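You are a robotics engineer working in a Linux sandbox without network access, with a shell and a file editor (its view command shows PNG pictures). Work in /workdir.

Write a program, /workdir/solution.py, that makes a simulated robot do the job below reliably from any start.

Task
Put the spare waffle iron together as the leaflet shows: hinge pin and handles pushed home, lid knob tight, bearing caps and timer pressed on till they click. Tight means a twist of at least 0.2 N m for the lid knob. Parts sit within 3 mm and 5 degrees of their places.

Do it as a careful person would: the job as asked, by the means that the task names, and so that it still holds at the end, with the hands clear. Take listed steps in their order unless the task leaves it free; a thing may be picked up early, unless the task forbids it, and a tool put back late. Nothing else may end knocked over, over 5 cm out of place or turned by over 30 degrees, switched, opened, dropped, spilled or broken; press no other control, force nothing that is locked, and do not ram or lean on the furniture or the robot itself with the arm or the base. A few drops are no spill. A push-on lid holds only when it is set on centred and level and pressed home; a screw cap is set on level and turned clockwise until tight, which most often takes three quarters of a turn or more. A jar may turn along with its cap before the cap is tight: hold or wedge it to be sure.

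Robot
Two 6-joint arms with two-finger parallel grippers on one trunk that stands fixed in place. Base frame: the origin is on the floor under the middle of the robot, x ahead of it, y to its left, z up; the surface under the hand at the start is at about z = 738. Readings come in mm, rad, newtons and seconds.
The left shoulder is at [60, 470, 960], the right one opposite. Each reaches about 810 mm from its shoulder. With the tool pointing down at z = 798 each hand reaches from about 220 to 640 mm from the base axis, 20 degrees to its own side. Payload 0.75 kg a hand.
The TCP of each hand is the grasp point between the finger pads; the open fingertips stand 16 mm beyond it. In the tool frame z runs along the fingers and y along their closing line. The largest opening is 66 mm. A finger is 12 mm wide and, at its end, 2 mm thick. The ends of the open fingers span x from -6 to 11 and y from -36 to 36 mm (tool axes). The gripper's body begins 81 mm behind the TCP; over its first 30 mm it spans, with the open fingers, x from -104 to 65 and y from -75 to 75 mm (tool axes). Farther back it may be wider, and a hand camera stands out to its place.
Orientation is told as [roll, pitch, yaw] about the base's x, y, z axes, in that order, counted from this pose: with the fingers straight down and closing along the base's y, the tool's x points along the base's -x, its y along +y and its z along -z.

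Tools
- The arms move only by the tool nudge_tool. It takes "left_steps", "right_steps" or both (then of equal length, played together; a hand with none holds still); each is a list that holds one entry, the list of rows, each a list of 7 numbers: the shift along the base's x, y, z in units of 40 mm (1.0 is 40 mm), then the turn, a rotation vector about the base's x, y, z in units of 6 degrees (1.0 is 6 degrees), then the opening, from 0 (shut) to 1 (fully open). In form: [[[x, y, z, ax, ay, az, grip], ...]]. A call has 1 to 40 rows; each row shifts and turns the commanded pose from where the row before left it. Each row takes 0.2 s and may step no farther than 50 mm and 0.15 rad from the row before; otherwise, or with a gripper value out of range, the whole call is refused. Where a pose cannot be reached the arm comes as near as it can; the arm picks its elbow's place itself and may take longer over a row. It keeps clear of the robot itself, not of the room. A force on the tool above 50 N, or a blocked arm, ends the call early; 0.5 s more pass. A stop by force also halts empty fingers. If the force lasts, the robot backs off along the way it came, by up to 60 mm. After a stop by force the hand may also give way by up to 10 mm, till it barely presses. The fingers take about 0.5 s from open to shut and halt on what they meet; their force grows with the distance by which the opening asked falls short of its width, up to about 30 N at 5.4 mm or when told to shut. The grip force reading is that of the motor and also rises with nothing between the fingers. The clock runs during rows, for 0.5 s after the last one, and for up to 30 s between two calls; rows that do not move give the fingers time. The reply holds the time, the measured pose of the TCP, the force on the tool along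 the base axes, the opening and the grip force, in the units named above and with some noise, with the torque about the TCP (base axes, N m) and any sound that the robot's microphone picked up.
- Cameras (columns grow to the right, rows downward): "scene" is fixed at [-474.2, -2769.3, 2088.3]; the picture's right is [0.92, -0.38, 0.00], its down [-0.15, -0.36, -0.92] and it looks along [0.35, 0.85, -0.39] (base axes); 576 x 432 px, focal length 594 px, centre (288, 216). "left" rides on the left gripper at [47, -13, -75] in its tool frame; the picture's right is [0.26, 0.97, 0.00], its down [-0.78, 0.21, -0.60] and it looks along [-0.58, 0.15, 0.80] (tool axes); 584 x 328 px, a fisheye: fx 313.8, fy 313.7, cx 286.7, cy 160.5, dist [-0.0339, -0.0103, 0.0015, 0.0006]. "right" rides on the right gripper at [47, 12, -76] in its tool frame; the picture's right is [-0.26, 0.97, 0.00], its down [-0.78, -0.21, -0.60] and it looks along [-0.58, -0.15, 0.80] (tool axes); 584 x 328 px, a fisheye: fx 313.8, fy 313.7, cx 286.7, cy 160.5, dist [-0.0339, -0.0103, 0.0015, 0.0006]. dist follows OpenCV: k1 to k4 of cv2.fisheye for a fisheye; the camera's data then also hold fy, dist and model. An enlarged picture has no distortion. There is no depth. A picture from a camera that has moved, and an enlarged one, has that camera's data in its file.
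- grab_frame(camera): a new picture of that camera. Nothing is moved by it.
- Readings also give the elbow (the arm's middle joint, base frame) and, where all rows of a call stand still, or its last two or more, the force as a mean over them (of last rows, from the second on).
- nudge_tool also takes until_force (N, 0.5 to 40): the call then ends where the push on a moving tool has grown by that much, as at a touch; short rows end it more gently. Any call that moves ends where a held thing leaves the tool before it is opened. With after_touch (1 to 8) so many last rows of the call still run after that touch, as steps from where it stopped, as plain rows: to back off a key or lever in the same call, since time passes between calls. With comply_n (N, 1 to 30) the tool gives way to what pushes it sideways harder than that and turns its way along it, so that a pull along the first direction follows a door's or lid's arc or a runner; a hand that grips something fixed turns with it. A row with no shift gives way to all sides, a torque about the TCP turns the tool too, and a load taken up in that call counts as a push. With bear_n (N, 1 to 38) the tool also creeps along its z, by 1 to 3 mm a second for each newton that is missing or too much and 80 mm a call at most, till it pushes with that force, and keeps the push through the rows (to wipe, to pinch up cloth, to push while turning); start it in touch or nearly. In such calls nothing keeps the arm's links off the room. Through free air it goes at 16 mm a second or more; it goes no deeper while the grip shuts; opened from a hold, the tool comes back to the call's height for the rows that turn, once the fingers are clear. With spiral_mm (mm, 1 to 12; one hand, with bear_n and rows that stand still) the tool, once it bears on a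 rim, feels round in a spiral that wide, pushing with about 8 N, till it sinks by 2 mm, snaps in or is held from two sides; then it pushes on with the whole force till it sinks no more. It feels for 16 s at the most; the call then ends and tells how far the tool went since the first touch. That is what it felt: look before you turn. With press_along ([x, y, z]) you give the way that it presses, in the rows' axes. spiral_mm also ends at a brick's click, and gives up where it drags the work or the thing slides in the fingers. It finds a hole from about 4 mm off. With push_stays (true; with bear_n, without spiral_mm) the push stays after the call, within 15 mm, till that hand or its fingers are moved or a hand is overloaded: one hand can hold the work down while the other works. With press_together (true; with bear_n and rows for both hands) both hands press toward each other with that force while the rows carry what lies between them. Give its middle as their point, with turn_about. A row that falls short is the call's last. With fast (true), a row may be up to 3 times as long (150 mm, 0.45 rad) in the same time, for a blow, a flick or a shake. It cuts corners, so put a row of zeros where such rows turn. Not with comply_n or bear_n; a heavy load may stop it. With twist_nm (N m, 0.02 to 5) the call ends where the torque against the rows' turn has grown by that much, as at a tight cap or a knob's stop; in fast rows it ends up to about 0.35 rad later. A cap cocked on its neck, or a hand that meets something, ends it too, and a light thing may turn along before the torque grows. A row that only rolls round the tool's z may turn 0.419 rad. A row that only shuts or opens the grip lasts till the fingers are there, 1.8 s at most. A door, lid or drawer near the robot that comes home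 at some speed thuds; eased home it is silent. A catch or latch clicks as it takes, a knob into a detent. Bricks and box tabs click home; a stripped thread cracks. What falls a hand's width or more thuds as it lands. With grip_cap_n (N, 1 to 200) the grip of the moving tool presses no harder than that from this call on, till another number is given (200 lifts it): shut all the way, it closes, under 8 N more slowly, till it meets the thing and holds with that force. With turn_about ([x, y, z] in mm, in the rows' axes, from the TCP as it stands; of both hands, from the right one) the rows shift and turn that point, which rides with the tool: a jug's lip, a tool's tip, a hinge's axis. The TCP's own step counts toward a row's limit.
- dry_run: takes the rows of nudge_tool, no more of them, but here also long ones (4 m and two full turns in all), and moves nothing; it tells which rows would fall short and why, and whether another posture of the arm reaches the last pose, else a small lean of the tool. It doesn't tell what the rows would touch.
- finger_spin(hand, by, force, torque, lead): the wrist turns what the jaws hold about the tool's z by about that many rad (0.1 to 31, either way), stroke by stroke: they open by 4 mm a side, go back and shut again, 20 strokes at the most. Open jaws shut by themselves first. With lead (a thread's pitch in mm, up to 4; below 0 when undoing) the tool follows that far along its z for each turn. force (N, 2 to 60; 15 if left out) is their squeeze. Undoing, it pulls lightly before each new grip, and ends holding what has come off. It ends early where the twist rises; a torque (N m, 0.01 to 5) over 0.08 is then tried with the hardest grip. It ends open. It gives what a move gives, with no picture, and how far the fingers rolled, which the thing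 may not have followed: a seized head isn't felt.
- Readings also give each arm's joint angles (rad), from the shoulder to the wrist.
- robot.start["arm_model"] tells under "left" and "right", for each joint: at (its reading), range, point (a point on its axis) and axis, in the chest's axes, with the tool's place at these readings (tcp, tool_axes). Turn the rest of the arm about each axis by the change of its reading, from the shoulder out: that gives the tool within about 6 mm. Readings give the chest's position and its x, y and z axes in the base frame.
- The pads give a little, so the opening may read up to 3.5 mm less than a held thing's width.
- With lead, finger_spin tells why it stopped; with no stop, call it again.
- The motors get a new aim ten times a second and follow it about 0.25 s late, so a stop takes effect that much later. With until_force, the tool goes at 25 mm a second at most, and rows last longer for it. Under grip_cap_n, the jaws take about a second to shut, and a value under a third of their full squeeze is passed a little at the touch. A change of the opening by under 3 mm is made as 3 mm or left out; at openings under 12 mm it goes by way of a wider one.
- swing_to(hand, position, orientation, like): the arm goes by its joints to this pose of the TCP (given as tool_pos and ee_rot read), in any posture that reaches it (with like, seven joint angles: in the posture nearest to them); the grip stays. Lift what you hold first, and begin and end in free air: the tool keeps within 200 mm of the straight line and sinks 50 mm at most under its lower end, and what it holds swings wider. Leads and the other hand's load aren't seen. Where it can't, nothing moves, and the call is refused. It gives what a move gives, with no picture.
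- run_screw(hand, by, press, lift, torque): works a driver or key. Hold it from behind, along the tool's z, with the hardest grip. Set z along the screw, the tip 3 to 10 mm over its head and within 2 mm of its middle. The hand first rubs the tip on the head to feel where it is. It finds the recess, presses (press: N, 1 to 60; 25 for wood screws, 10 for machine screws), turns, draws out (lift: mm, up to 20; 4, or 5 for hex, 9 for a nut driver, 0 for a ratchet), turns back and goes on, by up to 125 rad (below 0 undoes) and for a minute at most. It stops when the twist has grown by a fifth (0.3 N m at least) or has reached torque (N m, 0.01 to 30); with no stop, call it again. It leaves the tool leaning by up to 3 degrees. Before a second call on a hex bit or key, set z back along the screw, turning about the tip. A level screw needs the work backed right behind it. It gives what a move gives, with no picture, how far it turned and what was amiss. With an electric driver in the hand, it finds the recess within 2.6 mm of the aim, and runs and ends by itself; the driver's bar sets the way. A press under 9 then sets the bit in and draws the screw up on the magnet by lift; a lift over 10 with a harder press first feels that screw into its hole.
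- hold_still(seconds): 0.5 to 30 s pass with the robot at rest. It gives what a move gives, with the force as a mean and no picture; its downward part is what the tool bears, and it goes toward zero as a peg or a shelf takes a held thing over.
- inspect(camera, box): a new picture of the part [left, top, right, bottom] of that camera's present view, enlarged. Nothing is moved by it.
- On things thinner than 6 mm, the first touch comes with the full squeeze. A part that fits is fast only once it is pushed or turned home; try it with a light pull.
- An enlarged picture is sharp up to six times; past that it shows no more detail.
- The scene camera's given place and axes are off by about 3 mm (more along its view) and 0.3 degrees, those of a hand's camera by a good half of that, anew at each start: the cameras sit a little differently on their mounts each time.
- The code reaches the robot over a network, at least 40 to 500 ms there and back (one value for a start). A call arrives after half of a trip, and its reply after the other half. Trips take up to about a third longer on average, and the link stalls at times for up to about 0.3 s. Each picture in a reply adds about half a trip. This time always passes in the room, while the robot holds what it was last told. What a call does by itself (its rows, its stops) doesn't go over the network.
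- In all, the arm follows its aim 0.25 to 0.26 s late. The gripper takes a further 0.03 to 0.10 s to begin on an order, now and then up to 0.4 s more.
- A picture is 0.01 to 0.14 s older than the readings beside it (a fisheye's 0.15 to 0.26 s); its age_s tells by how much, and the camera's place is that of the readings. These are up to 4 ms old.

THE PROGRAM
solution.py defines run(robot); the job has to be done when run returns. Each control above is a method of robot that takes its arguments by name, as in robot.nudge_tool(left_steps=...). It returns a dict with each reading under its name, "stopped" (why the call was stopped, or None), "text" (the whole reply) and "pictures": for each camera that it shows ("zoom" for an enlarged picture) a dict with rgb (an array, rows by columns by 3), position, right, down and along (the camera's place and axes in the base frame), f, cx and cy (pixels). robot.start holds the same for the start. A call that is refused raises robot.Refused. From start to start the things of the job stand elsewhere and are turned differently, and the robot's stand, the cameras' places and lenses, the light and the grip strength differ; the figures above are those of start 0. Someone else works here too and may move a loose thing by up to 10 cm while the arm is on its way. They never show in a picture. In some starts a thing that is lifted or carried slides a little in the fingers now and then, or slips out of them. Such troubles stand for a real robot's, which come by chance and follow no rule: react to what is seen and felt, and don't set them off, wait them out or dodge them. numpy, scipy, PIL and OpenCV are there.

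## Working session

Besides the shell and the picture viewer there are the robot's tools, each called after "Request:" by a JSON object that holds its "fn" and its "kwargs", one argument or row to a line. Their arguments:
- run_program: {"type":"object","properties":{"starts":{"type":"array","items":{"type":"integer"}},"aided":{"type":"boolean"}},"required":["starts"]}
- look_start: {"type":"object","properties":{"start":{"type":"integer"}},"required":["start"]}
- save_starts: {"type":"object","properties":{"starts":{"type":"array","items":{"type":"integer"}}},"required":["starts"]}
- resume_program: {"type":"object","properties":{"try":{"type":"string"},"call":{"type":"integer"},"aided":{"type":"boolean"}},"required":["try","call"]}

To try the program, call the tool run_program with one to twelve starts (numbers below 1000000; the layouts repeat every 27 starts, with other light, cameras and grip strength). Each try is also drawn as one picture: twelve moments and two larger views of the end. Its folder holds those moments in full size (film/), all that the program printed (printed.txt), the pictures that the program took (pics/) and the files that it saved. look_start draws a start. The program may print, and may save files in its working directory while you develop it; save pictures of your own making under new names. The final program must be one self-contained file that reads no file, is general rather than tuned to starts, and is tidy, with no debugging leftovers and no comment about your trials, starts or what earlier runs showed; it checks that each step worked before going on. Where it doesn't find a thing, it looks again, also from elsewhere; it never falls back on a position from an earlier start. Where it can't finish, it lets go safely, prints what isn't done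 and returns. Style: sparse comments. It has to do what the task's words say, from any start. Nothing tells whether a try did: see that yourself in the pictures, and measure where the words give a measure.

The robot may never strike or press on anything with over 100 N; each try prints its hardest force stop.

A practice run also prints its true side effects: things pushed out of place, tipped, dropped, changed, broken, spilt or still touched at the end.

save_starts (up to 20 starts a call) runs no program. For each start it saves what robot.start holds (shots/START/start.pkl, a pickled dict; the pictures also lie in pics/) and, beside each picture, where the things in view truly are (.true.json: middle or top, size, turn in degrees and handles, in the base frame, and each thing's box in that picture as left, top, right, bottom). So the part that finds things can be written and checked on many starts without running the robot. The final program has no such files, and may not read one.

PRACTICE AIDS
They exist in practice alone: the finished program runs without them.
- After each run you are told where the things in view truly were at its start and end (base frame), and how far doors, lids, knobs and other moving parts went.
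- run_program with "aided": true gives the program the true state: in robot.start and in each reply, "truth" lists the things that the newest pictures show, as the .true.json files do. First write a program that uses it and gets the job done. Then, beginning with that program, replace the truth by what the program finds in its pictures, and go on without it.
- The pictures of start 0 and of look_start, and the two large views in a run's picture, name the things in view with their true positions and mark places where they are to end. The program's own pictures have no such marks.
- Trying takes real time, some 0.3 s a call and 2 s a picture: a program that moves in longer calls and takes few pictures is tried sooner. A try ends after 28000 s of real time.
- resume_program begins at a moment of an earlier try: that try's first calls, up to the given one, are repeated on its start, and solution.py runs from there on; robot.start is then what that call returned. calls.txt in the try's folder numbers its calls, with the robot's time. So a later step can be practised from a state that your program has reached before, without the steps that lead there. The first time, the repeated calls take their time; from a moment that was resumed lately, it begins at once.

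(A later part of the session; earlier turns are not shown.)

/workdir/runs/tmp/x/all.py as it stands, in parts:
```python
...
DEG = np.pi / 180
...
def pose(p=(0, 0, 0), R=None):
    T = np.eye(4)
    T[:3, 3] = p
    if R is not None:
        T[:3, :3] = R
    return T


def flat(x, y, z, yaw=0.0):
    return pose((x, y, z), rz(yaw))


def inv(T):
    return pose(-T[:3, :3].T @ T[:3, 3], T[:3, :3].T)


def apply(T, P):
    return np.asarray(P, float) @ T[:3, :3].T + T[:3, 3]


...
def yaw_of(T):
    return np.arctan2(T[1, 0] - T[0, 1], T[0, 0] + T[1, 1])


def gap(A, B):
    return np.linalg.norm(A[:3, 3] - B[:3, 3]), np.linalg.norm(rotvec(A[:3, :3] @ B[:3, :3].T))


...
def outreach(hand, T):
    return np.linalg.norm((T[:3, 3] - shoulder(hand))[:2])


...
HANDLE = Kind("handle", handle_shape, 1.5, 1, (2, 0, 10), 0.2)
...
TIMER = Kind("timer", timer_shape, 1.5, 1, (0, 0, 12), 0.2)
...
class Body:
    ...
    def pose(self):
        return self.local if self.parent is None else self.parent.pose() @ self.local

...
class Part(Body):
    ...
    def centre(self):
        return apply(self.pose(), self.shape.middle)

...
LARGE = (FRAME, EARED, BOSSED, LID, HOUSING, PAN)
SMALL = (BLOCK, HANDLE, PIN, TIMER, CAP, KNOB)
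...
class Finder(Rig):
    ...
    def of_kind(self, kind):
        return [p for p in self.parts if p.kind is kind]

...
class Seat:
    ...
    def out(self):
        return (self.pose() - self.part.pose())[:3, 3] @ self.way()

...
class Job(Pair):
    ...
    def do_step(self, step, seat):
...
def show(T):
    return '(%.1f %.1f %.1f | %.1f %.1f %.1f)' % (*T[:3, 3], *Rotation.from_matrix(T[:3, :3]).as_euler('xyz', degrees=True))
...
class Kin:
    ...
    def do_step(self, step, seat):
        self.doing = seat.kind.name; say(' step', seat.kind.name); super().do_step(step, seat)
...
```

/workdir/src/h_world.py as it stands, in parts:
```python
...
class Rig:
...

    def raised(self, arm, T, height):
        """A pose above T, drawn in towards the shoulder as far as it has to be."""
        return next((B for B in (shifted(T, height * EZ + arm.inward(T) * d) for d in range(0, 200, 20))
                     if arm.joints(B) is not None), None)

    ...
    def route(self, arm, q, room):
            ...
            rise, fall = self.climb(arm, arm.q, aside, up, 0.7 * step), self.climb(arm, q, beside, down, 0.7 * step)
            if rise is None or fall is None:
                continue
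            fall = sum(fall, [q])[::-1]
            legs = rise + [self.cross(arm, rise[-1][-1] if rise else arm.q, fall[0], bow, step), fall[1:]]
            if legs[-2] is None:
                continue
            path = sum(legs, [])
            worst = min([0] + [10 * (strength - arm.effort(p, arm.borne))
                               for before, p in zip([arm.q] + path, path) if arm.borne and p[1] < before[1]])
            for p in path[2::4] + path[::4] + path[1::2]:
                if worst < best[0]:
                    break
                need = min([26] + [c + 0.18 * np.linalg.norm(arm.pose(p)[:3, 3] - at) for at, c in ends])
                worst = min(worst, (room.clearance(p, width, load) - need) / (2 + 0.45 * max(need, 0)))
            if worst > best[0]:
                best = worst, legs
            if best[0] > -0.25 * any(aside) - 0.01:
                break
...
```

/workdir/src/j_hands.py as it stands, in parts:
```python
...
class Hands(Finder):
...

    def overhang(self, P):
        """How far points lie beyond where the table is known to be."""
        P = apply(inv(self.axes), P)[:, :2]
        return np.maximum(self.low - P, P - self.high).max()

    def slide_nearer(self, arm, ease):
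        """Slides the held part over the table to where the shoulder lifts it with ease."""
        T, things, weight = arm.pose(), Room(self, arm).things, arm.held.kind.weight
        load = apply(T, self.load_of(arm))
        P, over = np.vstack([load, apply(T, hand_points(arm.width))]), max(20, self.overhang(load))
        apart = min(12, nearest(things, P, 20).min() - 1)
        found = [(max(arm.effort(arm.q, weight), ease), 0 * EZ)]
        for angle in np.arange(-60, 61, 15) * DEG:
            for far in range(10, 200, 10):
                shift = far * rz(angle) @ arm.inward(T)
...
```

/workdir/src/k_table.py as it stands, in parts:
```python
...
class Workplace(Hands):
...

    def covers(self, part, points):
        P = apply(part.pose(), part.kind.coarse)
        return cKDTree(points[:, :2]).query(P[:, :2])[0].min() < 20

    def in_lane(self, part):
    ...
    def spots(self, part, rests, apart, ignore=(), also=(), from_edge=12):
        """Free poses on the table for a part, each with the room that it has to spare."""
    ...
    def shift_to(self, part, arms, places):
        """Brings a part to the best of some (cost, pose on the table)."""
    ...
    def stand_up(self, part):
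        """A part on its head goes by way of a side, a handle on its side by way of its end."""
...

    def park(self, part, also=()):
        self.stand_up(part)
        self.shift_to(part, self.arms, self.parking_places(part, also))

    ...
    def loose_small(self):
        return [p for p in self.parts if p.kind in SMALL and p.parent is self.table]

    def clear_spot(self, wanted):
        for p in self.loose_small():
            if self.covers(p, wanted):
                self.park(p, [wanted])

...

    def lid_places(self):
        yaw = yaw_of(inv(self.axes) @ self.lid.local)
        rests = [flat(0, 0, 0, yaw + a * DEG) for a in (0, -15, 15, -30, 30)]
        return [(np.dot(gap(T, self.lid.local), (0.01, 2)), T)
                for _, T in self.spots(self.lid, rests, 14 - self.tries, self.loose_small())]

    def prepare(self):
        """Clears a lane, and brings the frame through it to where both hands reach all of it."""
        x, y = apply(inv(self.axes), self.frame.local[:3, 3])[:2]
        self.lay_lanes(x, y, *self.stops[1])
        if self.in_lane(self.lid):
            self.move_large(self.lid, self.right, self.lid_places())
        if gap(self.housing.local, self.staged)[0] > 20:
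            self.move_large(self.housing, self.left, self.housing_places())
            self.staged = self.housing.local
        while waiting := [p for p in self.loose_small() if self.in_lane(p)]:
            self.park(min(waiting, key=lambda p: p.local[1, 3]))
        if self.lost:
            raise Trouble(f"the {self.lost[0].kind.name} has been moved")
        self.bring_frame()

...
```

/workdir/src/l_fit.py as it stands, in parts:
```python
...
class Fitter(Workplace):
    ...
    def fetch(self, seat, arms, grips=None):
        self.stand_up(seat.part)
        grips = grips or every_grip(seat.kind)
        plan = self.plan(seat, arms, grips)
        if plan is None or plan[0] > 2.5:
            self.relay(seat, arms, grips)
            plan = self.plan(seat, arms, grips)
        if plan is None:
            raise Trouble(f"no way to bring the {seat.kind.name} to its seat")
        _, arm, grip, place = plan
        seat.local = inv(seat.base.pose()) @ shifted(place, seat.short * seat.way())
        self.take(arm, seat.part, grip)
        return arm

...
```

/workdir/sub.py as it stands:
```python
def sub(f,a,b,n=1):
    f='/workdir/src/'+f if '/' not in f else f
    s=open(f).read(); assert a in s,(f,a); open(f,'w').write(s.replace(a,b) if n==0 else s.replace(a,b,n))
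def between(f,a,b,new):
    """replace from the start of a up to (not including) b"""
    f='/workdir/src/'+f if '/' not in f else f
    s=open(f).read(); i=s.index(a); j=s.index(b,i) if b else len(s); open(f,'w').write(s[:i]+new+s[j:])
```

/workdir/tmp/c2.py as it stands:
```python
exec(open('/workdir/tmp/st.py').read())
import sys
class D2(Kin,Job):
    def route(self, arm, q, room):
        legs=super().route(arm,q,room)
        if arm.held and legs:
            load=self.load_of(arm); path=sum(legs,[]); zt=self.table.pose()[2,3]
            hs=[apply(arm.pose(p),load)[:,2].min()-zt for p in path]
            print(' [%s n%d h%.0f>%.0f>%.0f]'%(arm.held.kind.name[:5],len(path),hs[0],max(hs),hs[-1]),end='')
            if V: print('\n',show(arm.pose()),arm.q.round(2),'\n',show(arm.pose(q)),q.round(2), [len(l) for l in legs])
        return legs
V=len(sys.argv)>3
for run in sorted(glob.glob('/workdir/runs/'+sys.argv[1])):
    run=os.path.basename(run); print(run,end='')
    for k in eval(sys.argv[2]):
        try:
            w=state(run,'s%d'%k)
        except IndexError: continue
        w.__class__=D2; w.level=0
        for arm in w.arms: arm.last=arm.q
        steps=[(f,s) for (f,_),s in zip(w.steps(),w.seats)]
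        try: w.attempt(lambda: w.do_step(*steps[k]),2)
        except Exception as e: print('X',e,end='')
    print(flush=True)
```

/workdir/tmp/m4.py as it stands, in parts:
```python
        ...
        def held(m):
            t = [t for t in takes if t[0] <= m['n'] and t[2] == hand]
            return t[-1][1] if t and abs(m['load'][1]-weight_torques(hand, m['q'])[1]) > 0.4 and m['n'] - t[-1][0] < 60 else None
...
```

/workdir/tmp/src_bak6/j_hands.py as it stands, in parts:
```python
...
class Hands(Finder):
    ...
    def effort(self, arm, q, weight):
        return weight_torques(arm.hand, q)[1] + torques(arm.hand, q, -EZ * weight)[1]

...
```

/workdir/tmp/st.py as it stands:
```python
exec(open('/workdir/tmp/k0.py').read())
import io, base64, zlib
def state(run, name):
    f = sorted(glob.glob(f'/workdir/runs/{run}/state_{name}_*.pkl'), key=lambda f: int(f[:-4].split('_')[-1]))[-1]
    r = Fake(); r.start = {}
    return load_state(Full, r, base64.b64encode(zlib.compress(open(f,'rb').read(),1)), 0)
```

```bash
cd /workdir && grep -n "done=9 lid" runs/068_start1029/out.txt | head -2; awk '/done=9 lid/{f=1} f{print; n++} n>24{exit}' runs/068_start1029/out.txt | cut -c1-200; sed -n 788,797p runs/068_start1029/calls.txt | cut -c1-260; python tmp/c2.py "068_start*" "[9]"
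```

```text
939:#### attempt done=9 lid c782 t1470 cpu156
#### attempt done=9 lid c782 t1470 cpu156
## saved s9 782
== take lid right c782 r 374 tilt 0 slant 0
    v784 r lid           ok  m0.73 n344 s 1.8 d(0.8 -0.3 0.8 | 0.0 0.0 0.0) err [ 6.69  5.22 -1.05] 0.7
    v784 r hinge pin     ok  m0.59 n 65 s13.3 d(0.3 0.7 0.3 | 0.0 -0.1 -0.5) err [ 8.6   4.39 -1.21] 0.2
    v784 r timer         ok  m0.79 n 82 s 0.6 d(0.0 -0.1 0.2 | -0.0 0.0 0.2) err [ 7.97  5.52 -1.05] 1.2
    v784 r lid knob      ok  m0.79 n 16 s 1.1 d(0.4 -0.2 -0.1 | -0.0 0.0 0.1) err [ 8.43  4.77 -1.23] 0.0
      adv c788 r F0.0 left 0.1 off (-0.2 0.1 0.1 | -0.1 0.0 -0.1) w50.8 f[ 0. -0.  4.] dq[-0.2  0.8  0.9  0.4 -0.6 -0.7]
      wide v791 r lid           near 0.72 n247 far 0.75 n255 gain 0.04 d(0.2 0.3 -0.4 | 0.1 0.1 -0.0)
    v791 r lid           ok  m0.76 n246 s13.7 d(1.5 -0.5 -5.7 | -0.3 -1.8 0.0) err [5.14 4.4  5.34] 0.7
   held w35.8 (0.0 0.0 2.7 | 1.5 0.2 -0.0)
   !! call 793 nudge_tool {'stopped': 'stopped in row 40 (right hand): the held thing left the tool; the commanded pose is now the measured one'}
TROUBLE c793 Trouble('the lid slipped out') | <lambda> do_step fit_lid install line_up make_way travel send send
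LOST c793 lid
   !! call 794 swing_to {'heard': 'thud, thud'}
    v796 r housing       ok  m0.68 n214 s 0.7 d(0.5 0.5 0.3 | 0.1 0.0 0.2) err [ 3.71  6.36 -1.01] -0.1
    v796 r frame         ok  m0.72 n160 s 3.6 d(-1.2 0.6 -0.6 | 0.0 -0.0 -0.0) err [ 3.43  6.44 -1.02] 1.0
    v796 r bossed grid   ok  m0.72 n216 s 2.0 d(0.3 0.8 -1.0 | -0.2 0.1 -0.3) err [ 3.7   6.53 -0.85] 0.0
    v796 r drip pan      ok  m0.84 n106 s13.7 d(-0.7 1.2 0.6 | -0.4 -0.1 0.0) err [ 2.17  6.76 -1.66] 0.7
    v796 r eared grid    BAD m0.78 n 90 s41.4 d(1.4 -2.7 2.2 | 0.5 0.3 -0.1) err [ 2.9   6.29 -1.35] 0.4
    v796 r bearing cap   ok  m0.77 n 68 s 2.5 d(-0.3 -0.4 -0.1 | 0.2 0.1 0.1) err [ 4.31  6.31 -1.9 ] 1.0
    v796 r bearing cap   ok  m0.70 n 49 s 7.3 d(-0.2 -0.3 -0.1 | -0.3 -0.6 0.5) err [ 1.07  5.77 -2.07] 0.9
    v796 r handle        ok  m0.85 n 27 s 4.1 d(-0.7 -0.5 -0.5 | 0.1 -0.3 0.0) err [ 5.59  7.4  -1.66] 0.1
=== look right [ 330. -384.  770.] turn 0 c796 cpu 160 ['lid']
    v798 r housing       ok  m0.60 n 81 s14.3 d(-1.2 -1.8 -0.7 | -0.1 -0.0 0.4) err [ 3.83  7.09 -1.08] -0.1
788 1485.4 s nudge_tool
789 1487.1 s nudge_tool
790 1489.4 s nudge_tool
791 1489.6 s grab_frame
792 1495.5 s nudge_tool
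793 1506.7 s nudge_tool
794 1507.7 s swing_to
795 1511.2 s nudge_tool
796 1511.4 s grab_frame
797 1515.6 s nudge_tool
068_start1002 [lid n48 h46>290>216]
068_start1006 [lid n42 h36>235>216]
068_start1008 [lid n68 h33>315>216]
068_start1015 [lid n69 h34>421>216]
068_start1018 [lid n46 h35>235>216]
068_start1023 [lid n51 h46>227>216]
068_start1027 [lid n53 h34>325>215]
068_start1029 [lid n54 h46>230>216]
068_start1047 [lid n64 h36>356>215]
068_start1052 [lid n53 h46>231>216]
068_start1056 [lid n47 h46>290>216]
068_start79 [lid n44 h46>266>216]
```

```bash
cd /workdir && cp -r src tmp/src_bak16 && grep -n "skin\|coarse" src/d_parts.py src/b_shape.py | head; grep -n "^SMALL\|^LARGE" src/*.py; cat > tmp/c7.py <<'E'
exec(open('/workdir/tmp/st.py').read())
for run in sorted(glob.glob('/workdir/runs/06[048]_start*')):
    run=os.path.basename(run); out=[]
    for f in sorted(glob.glob(f'/workdir/runs/{run}/state_*.pkl')):
        name=os.path.basename(f).split('_')[1]
        if name not in ('s0','s1','s4','s6','s9') and name[0]=='s' and name[1].isdigit(): continue
        try: w=state(run,name)
        except Exception as e: continue
        ds=[(cKDTree(apply(L.pose(),L.kind.skin)[:,:2]).query(apply(p.pose(),p.kind.coarse)[:,:2])[0].min(),L.kind.name,p.kind.name,name) for L in w.parts if L.kind in LARGE and L.parent is w.table and not L.fitted for p in w.parts if p.kind in SMALL and p.parent is w.table]
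        if ds: out.append(min(ds))
    print(run, '%.0f %s %s %s'%min(out))
E
python tmp/c7.py; ls runs/068_start1052/state_*
```

```text
src/d_parts.py:157:        self.skin = self.shape.skin(3.0)
src/d_parts.py:158:        self.coarse = thinned(self.skin, 9.0)
src/b_shape.py:136:    def skin(self, step):
src/i_survey.py:5:LARGE = (FRAME, EARED, BOSSED, LID, HOUSING, PAN)
src/i_survey.py:6:SMALL = (BLOCK, HANDLE, PIN, TIMER, CAP, KNOB)
060_start17 23 lid handle s1
060_start22 24 frame bearing cap table
060_start54 25 bossed grid bearing cap s4
060_start59 28 lid handle s4
060_start61 25 frame bearing block table
060_start63 26 frame timer table
060_start66 17 frame handle table
060_start70 25 frame hinge pin table
060_start71 25 lid bearing block s1
060_start72 27 lid bearing block s0
060_start74 27 drip pan handle s0
060_start76 24 frame bearing cap table
064_start61 25 frame bearing block table
064_start70 25 frame hinge pin table
064_start72 28 lid bearing block s0
064_start74 30 frame timer table
064_start76 24 frame bearing cap table
064_start77 28 lid handle s0
064_start78 23 lid bearing block s0
runs/068_start1052/state_s0_353.pkl
runs/068_start1052/state_s1_423.pkl
runs/068_start1052/state_s2_461.pkl
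runs/068_start1052/state_s3_495.pkl
runs/068_start1052/state_s4_540.pkl
runs/068_start1052/state_s5_593.pkl
runs/068_start1052/state_s6_649.pkl
runs/068_start1052/state_s7_714.pkl
runs/068_start1052/state_s8_796.pkl
runs/068_start1052/state_s9_867.pkl
runs/068_start1052/state_table_105.pklTraceback (most recent call last):
  File "/workdir/tmp/c7.py", line 11, in <module>
    print(run, '%.0f %s %s %s'%min(out))
                               ~~~^^^^^
ValueError: min() iterable argument is empty
```

```bash
cd /workdir && cat > tmp/p.py <<'E'
from sub import *
sub('k_table.py','''    def covers(self, part, points):
        P = apply(part.pose(), part.kind.coarse)
        return cKDTree(points[:, :2]).query(P[:, :2])[0].min() < 20
''','''    def covers(self, part, points, within=20):
        P = apply(part.pose(), part.kind.coarse)
        return cKDTree(points[:, :2]).query(P[:, :2])[0].min() < within

    def lying_over(self, part):
        """The loose parts that overhang a small one, and would come along if it were lifted."""
        above = lambda P: P[P[:, 2] > part.centre()[2]]
        return [p for p in (self.housing, self.lid) if part.kind in SMALL and p.parent is self.table
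                and self.covers(part, above(apply(p.pose(), p.kind.skin)), 3)]
''')
sub('k_table.py','''    def park(self, part, also=()):
        self.stand_up(part)
''','''    def uncover(self, part):
        for cover in self.lying_over(part):
            self.shift_to(cover, self.arms, self.places_near(cover))

    def park(self, part, also=()):
        self.uncover(part)
        self.stand_up(part)
''')
sub('k_table.py','''            if self.covers(p, wanted):
''','''            if self.covers(p, wanted) and not self.lying_over(p):
''')
between('k_table.py','    def lid_places(self):','    def prepare(self):','''    def places_near(self, part, ignore=()):
        yaw = yaw_of(inv(self.axes) @ part.local)
        rests = [flat(0, 0, 0, yaw + a * DEG) for a in (0, -15, 15, -30, 30)]
        return [(np.dot(gap(T, part.local), (0.01, 2)), T) for _, T in self.spots(part, rests, 14 - self.tries, ignore)]

''')
sub('k_table.py','self.lid_places())','self.places_near(self.lid, self.loose_small()))')
sub('l_fit.py','''        self.stand_up(seat.part)
''','''        self.uncover(seat.part)
        self.stand_up(seat.part)
''')
E
PYTHONPATH=. python tmp/p.py; grep -n "lid_places\|def prepare" src/*.py; sed -n '/def places_near/,/def frame_offset/p' src/k_table.py | head -12; grep -n "self.lid\b\|self.housing\b" src/i_survey.py src/g_find.py; sed -n '/def survey/,$p' src/i_survey.py
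```

```text
src/k_table.py:263:    def prepare(self):
    def places_near(self, part, ignore=()):
        yaw = yaw_of(inv(self.axes) @ part.local)
        rests = [flat(0, 0, 0, yaw + a * DEG) for a in (0, -15, 15, -30, 30)]
        return [(np.dot(gap(T, part.local), (0.01, 2)), T) for _, T in self.spots(part, rests, 14 - self.tries, ignore)]

    def prepare(self):
        """Clears a lane, and brings the frame through it to where both hands reach all of it."""
        x, y = apply(inv(self.axes), self.frame.local[:3, 3])[:2]
        self.lay_lanes(x, y, *self.stops[1])
        if self.in_lane(self.lid):
            self.move_large(self.lid, self.right, self.places_near(self.lid, self.loose_small()))
        if gap(self.housing.local, self.staged)[0] > 20:
    def survey(self):
        """Finds all parts; one that stays missing may have been taken for another, so those are sought anew too."""
        self.look_round()
        sizes = {kind in LARGE for kind in self.missing()}
        if sizes:
            for part in list(self.parts):
                if part.parent is self.table and part.kind is not FRAME and (part.kind in LARGE) in sizes:
                    self.lose(part)
            self.look_round()
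        if self.missing():
            raise Missing("not found: " + ", ".join(kind.name for kind in self.missing()))

    def find_anew(self, part):
        """Forgets how a part lies, as it may have been mistaken for itself turned over or round."""
        self.lose(part)
        self.survey()
```

```bash
cd /workdir && cat > tmp/p.py <<'E'
from sub import *
sub('j_hands.py','''    def overhang(self, P):
        """How far points lie beyond where the table is known to be."""
        P = apply(inv(self.axes), P)[:, :2]
        return np.maximum(self.low - P, P - self.high).max()

''','')
sub('h_world.py','''    def raised(self, arm, T, height):
''','''    def overhang(self, P):
        """How far points lie beyond where the table is known to be."""
        P = apply(inv(self.axes), P)[:, :2]
        return np.maximum(self.low - P, P - self.high).max()

    def brink(self, arm, path):
        """How much nearer to the table's edge a load comes on its way than at the ends of it."""
        if arm.held is None:
            return 0.0
        P = np.array([apply(arm.pose(q), arm.borne_at) for q in [arm.q] + path[::-3]])
        return max(0.0, self.overhang(P) - max(self.overhang(P[:2]) + 10, -70))

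    def raised(self, arm, T, height):
''')
sub('h_world.py','''            worst = min([0] + [10 * (strength - arm.effort(p, arm.borne))
                               for before, p in zip([arm.q] + path, path) if arm.borne and p[1] < before[1]])
''','''            lifting = [p for before, p in zip([arm.q] + path, path) if arm.borne and p[1] < before[1]]
            worst = min([-min(0.2, self.brink(arm, path) / 400)]
                        + [10 * (strength - arm.effort(p, arm.borne)) for p in lifting])
''')
E
PYTHONPATH=. python tmp/p.py; cat tmp/k0.py | head -20
python - <<'E'
import re
s=open('/workdir/tmp/c2.py').read()
s=s.replace("""h%.0f>%.0f>%.0f]'%(arm.held.kind.name[:5],len(path),hs[0],max(hs),hs[-1])""","""h%.0f>%.0f>%.0f o%.0f/%.0f]'%(arm.held.kind.name[:5],len(path),hs[0],max(hs),hs[-1],self.overhang(np.array([apply(arm.pose(p),arm.borne_at) for p in (arm.q,q)])),self.overhang(np.array([apply(arm.pose(p),arm.borne_at) for p in path])))""")
s=s.replace("V=len(sys.argv)>3","V=len(sys.argv)>3\nif os.environ.get('OLD'): D2.brink=lambda s,a,p:0.0")
open('/workdir/tmp/c2.py','w').write(s)
E
(OLD=1 TAG=y python tmp/c2.py "068_start*" "[0,8,9]" > tmp/o1.txt 2>&1 &) ; time python tmp/c2.py "068_start*" "[0,8,9]"; sleep 3; cat tmp/o1.txt
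```

```text
import pickle,os,sys,glob,traceback
sys.path.insert(0,'/workdir')
from topview import truth_of
TR={s:truth_of(s) for s in range(27)}
src=''.join(open(f).read() for f in sorted(glob.glob('/workdir/src/[a-z]_*.py'))+['/workdir/src/dev_log.py','/workdir/src/dev_kin.py'])
D='/workdir/runs/tmp/'+os.environ.get('TAG','x'); os.makedirs(D,exist_ok=True); os.chdir(D); open('all.py','w').write(src)
exec(compile(src,'all.py','exec'))
Arm.learn=lambda self:None
Top=globals().get('Job',Workplace)
class Dev(Kin,Job): pass
class Fake:
    class Refused(Exception): pass
def world(s):
    f=Fake(); f.start=pickle.load(open(f'/workdir/shots/{s}/start.pkl','rb')); w=Dev(f)
    T=true_parts(dict(truth=TR[s])); zt=T[0][1][2,3]; w.table.local[2,3]=zt
    for k,P,t in T: w.parts.append(Part(w.belief,k,w.table,shifted(P,(0,0,-zt)),spread(3,3,.15,.05,.05,1)))
    w.leaflet=apply(w.of_kind(FRAME)[0].pose(),crust(corners(pm(260),(135,345),(0,275)),12.0))
    return w
068_start1002 [drip  n45 h47>161>51 o-94/-90] [bosse n30 h41>249>199 o-25/-16] [lid n48 h46>290>216 o-91/-91]
068_start1006 [drip  n48 h46>161>50 o-114/-111] [bosse n41 h39>199>199 o-48/-40] [lid n42 h36>235>216 o-110/-110]
068_start1008 [drip  n50 h46>162>50 o-110/-85] [bosse n30 h43>249>199 o-39/-39] [lid n68 h33>315>216 o-110/-20]
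068_start1015 [drip  n49 h46>161>51 o-94/-94]   trouble bossed grid the bossed grid is too far out to be lifted
Trying again: the bossed grid is too far out to be lifted.
   trouble bossed grid the bossed grid is too far out to be lifted
X the bossed grid is too far out to be lifted [lid n69 h34>421>216 o-97/-35]
068_start1018 [drip  n11 h35>80>30 o-139/-139] [drip  n39 h47>160>50 o-95/-95]   trouble bossed grid the bossed grid is too far out to be lifted
Trying again: the bossed grid is too far out to be lifted.
 [bosse n29 h38>249>199 o-12/-10] [lid n46 h35>235>216 o-93/-45]
068_start1023 [drip  n46 h47>161>51 o-99/-99] [bosse n29 h38>250>200 o-42/-41] [lid n43 h46>266>216 o-95/-95]
068_start1027 [drip  n34 h47>161>51 o-107/-107] [bosse n40 h38>199>199 o-36/-28] [lid n53 h34>325>215 o-104/-15]
068_start1029 [drip  n45 h47>161>51 o-96/-92] [bosse n30 h41>250>200 o-27/-17] [lid n45 h46>326>216 o-94/-94]
068_start1047 [drip  n84 h41>326>51 o-100/-91] [bosse n32 h41>249>199 o-34/-23] [lid n64 h36>356>215 o-99/-91]
068_start1052 [drip  n51 h46>160>50 o-96/-92]   trouble bossed grid the bossed grid is too far out to be lifted
Trying again: the bossed grid is too far out to be lifted.
 [bosse n32 h40>200>200 o-17/-2] [lid n44 h46>266>216 o-94/-94]
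068_start1056 [drip  n44 h46>160>50 o-94/-90] [bosse n31 h40>249>199 o-24/-15] [lid n47 h46>290>216 o-92/-92]
068_start79 [drip  n49 h47>161>50 o-91/-89]   trouble bossed grid the bossed grid is too far out to be lifted
Trying again: the bossed grid is too far out to be lifted.
 [bosse n29 h41>250>200 o-24/-13] [lid n44 h46>266>216 o-89/-89]
068_start1002 [drip  n45 h47>161>51 o-94/-90] [bosse n30 h41>249>199 o-25/-16] [lid n48 h46>290>216 o-91/-91]
068_start1006 [drip  n48 h46>161>50 o-114/-111] [bosse n41 h39>199>199 o-48/-40] [lid n42 h36>235>216 o-110/-110]
068_start1008 [drip  n50 h46>162>50 o-110/-85] [bosse n30 h43>249>199 o-39/-39] [lid n68 h33>315>216 o-110/-20]
068_start1015 [drip  n49 h46>161>51 o-94/-94]   trouble bossed grid the bossed grid is too far out to be lifted
Trying again: the bossed grid is too far out to be lifted.
   trouble bossed grid the bossed grid is too far out to be lifted
X the bossed grid is too far out to be lifted [lid n69 h34>421>216 o-97/-35]
068_start1018 [drip  n11 h35>80>30 o-139/-139] [drip  n39 h47>160>50 o-95/-95]   trouble bossed grid the bossed grid is too far out to be lifted
Trying again: the bossed grid is too far out to be lifted.
 [bosse n29 h38>249>199 o-12/-10] [lid n46 h35>235>216 o-93/-45]
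068_start1023 [drip  n46 h47>161>51 o-99/-99] [bosse n29 h38>250>200 o-42/-41] [lid n51 h46>227>216 o-95/-14]
068_start1027 [drip  n34 h47>161>51 o-107/-107] [bosse n40 h38>199>199 o-36/-28] [lid n53 h34>325>215 o-104/-15]
068_start1029 [drip  n45 h47>161>51 o-96/-92] [bosse n30 h41>250>200 o-27/-17] [lid n54 h46>230>216 o-94/-21]
068_start1047 [drip  n84 h41>326>51 o-100/-91] [bosse n32 h41>249>199 o-34/-23] [lid n64 h36>356>215 o-99/-91]
068_start1052 [drip  n51 h46>160>50 o-96/-92]   trouble bossed grid the bossed grid is too far out to be lifted
Trying again: the bossed grid is too far out to be lifted.
 [bosse n32 h40>200>200 o-17/-2] [lid n53 h46>231>216 o-94/-16]
068_start1056 [drip  n44 h46>160>50 o-94/-90] [bosse n31 h40>249>199 o-24/-15] [lid n47 h46>290>216 o-92/-92]
068_start79 [drip  n49 h47>161>50 o-91/-89]   trouble bossed grid the bossed grid is too far out to be lifted
Trying again: the bossed grid is too far out to be lifted.
 [bosse n29 h41>250>200 o-24/-13] [lid n44 h46>266>216 o-89/-89]
real	5m0.462s
user	4m57.491s
sys	0m0.128s
```

```bash
cd /workdir && diff -rq src tmp/src_bak16; ps aux | grep -c "tmp/c2.py"; cat mkfinal.py; cat kin2.sh; cat res.py
```

```text
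Files src/h_world.py and tmp/src_bak16/h_world.py differ
Files src/j_hands.py and tmp/src_bak16/j_hands.py differ
Files src/k_table.py and tmp/src_bak16/k_table.py differ
Files src/l_fit.py and tmp/src_bak16/l_fit.py differ
1
import glob, re
s = "".join(open(f).read() for f in sorted(glob.glob("src/[a-z]_*.py")))
hooks = "record|advanced|report2|report|noted|noted_end|troubled"
s = re.sub(r"    def (%s)\(self[^\n]*\):\n        pass\n\n" % hooks, "", s)
s = s.replace("return self.report(seat)", "return")
s = re.sub(r"^ +self\.(%s)\([^\n]*\)\n" % hooks, "", s, flags=re.M)
s = re.sub(r"    def project\(self.*?\n\n", "", s, count=1, flags=re.S)
s = re.sub(r"\n    def on_level\(self.*?\n\n", "\n", s, count=1, flags=re.S)
assert not re.search(r"\b(%s)\(" % hooks, s)
open("solution.py", "w").write(s)
compile(s, "solution.py", "exec")
print(s.count("\n"), "lines; longest", max(map(len, s.split("\n"))))
#!/bin/bash
# kin2.sh "list A" "list B"
cd /workdir
OMP_NUM_THREADS=1 OPENBLAS_NUM_THREADS=1 TAG=a python kin.py "$1" a > tmp/kin_a.txt 2>&1 &
OMP_NUM_THREADS=1 OPENBLAS_NUM_THREADS=1 TAG=b python kin.py "$2" a > tmp/kin_b.txt 2>&1; wait
cat tmp/kin_a.txt tmp/kin_b.txt
python - <<'PY'
import re
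for tag in 'ab':
    for b in open(f'/workdir/runs/tmp/{tag}/out.txt').read().split('START ')[1:]:
        if 'TROUBLE' in b: print(b.split()[0], ' '.join(re.findall(r', in (\w+)',b)), '|', b[:b.index('TROUBLE')].strip().split('\n')[-1][:80])
PY
"""res.py RUN STATE 'code' -> builds solution.py that resumes there"""
import sys,glob,base64,zlib,subprocess,re
f=glob.glob(f'runs/{sys.argv[1]}/state_{sys.argv[2]}'+('.pkl' if '_' in sys.argv[2] else '_*.pkl'))[0]; n=int(f[:-4].split('_')[-1])
code=sys.argv[3]
if code.endswith('.py'): code=open(code).read()
blob=base64.b64encode(zlib.compress(open(f,'rb').read())).decode()
body='\n'.join('        '+l for l in code.split('\n'))
open('tmp/exp.py','w').write(f'''
class Dev(Full): pass
BLOB = "{blob}"
def run(robot):
    import traceback
    w = load_state(Dev, robot, BLOB, {n}); w.views = []; w.moves = []; w.reply = robot.start
    patch(w)
    try:
{body}
    except Exception:
        traceback.print_exc(file=OUT)
    finish(w)
''')
subprocess.run('./mk.sh src/dev_log.py tmp/exp.py',shell=True); print('resume',sys.argv[1],'call',n)
```

```bash
cd /workdir && cat > tmp/c8.py <<'E'
exec(open('/workdir/tmp/st.py').read())
class D2(Kin,Job):
    def take(self, arm, part, grip):
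        print('  take', part.kind.name, arm.hand, show(part.pose())); super().take(arm,part,grip)
for run,k in (('068_start1052',6),('068_start1029',6),('068_start1052',9)):
    w=state(run,'s%d'%k); w.__class__=D2; w.level=0
    for arm in w.arms: arm.last=arm.q
    steps=[(f,s) for (f,_),s in zip(w.steps(),w.seats)]
    print(run,k,[ (p.kind.name,[c.kind.name for c in w.lying_over(p)]) for p in w.loose_small()])
    kind=HANDLE if k==6 else TIMER
    p=min((p for p in w.of_kind(kind) if not p.fitted),key=lambda p: outreach('right',p.pose()))
    at=apply(w.lid.local,(200,0,0)); p.local=p.local.copy(); p.local[:2,3]=at[:2]
    print('  now',[c.kind.name for c in w.lying_over(p)])
    steps[k][1].part=None
    w.tries=1
    try: w.do_step(*steps[k])
    except Exception as e: traceback.print_exc()
E
time python tmp/c8.py
```

```text
068_start1052 6 [('lid knob', []), ('handle', []), ('handle', []), ('timer', []), ('hinge pin', [])]
  now ['lid']
  take lid right (389.5 -554.1 742.0 | 0.0 0.0 -89.1)
  take handle right (392.6 -754.1 742.0 | 0.0 -0.0 -70.1)
068_start1029 6 [('handle', []), ('hinge pin', []), ('handle', []), ('timer', []), ('lid knob', [])]
  now ['lid']
  take lid right (397.2 -570.3 746.5 | 0.0 -0.0 -91.4)
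  take handle right (392.3 -770.3 746.4 | 0.0 -0.0 150.8)
068_start1052 9 [('lid knob', []), ('handle', []), ('timer', []), ('hinge pin', [])]
  now ['lid']
  take lid right (389.3 -554.1 742.2 | 0.0 0.0 -89.0)
real	0m9.526s
user	0m9.483s
sys	0m0.102s
```

```bash
cd /workdir && python mkfinal.py && cp solution.py tmp/final_069.py && cp -r src tmp/src_bak17 && grep -n "open(\|pickle\|truth\|import " solution.py | head -20; python - <<'E'
import ast,builtins,re
s=open('/workdir/solution.py').read(); t=ast.parse(s)
defs={n.name for n in ast.walk(t) if isinstance(n,(ast.FunctionDef,ast.ClassDef))}
print('unused', [d for d in defs if len(re.findall(r'\b'+d+r'\b',s))<2 and not d.startswith('__') and d!='run'])
stores={n.id for n in ast.walk(t) if isinstance(n,ast.Name) and isinstance(n.ctx,ast.Store)}|{a.arg for a in ast.walk(t) if isinstance(a,ast.arg)}|defs|set(dir(builtins))|{a.asname or a.name for n in ast.walk(t) if isinstance(n,(ast.Import,ast.ImportFrom)) for a in n.names}|{n.name for n in ast.walk(t) if isinstance(n,ast.ExceptHandler)}
print('undefined',{n.id for n in ast.walk(t) if isinstance(n,ast.Name)}-stores)
attrs={n.attr for n in ast.walk(t) if isinstance(n,ast.Attribute) and isinstance(n.ctx,ast.Store)}|defs|stores
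print('self attrs',{n.attr for n in ast.walk(t) if isinstance(n,ast.Attribute) and isinstance(n.value,ast.Name) and n.value.id=='self'}-attrs)
E
```

```text
3656 lines; longest 120
6:import cv2
7:import numpy as np
8:from scipy.spatial import ConvexHull, cKDTree
9:from scipy.spatial.transform import Rotation
unused []
undefined set()
self attrs set()
```

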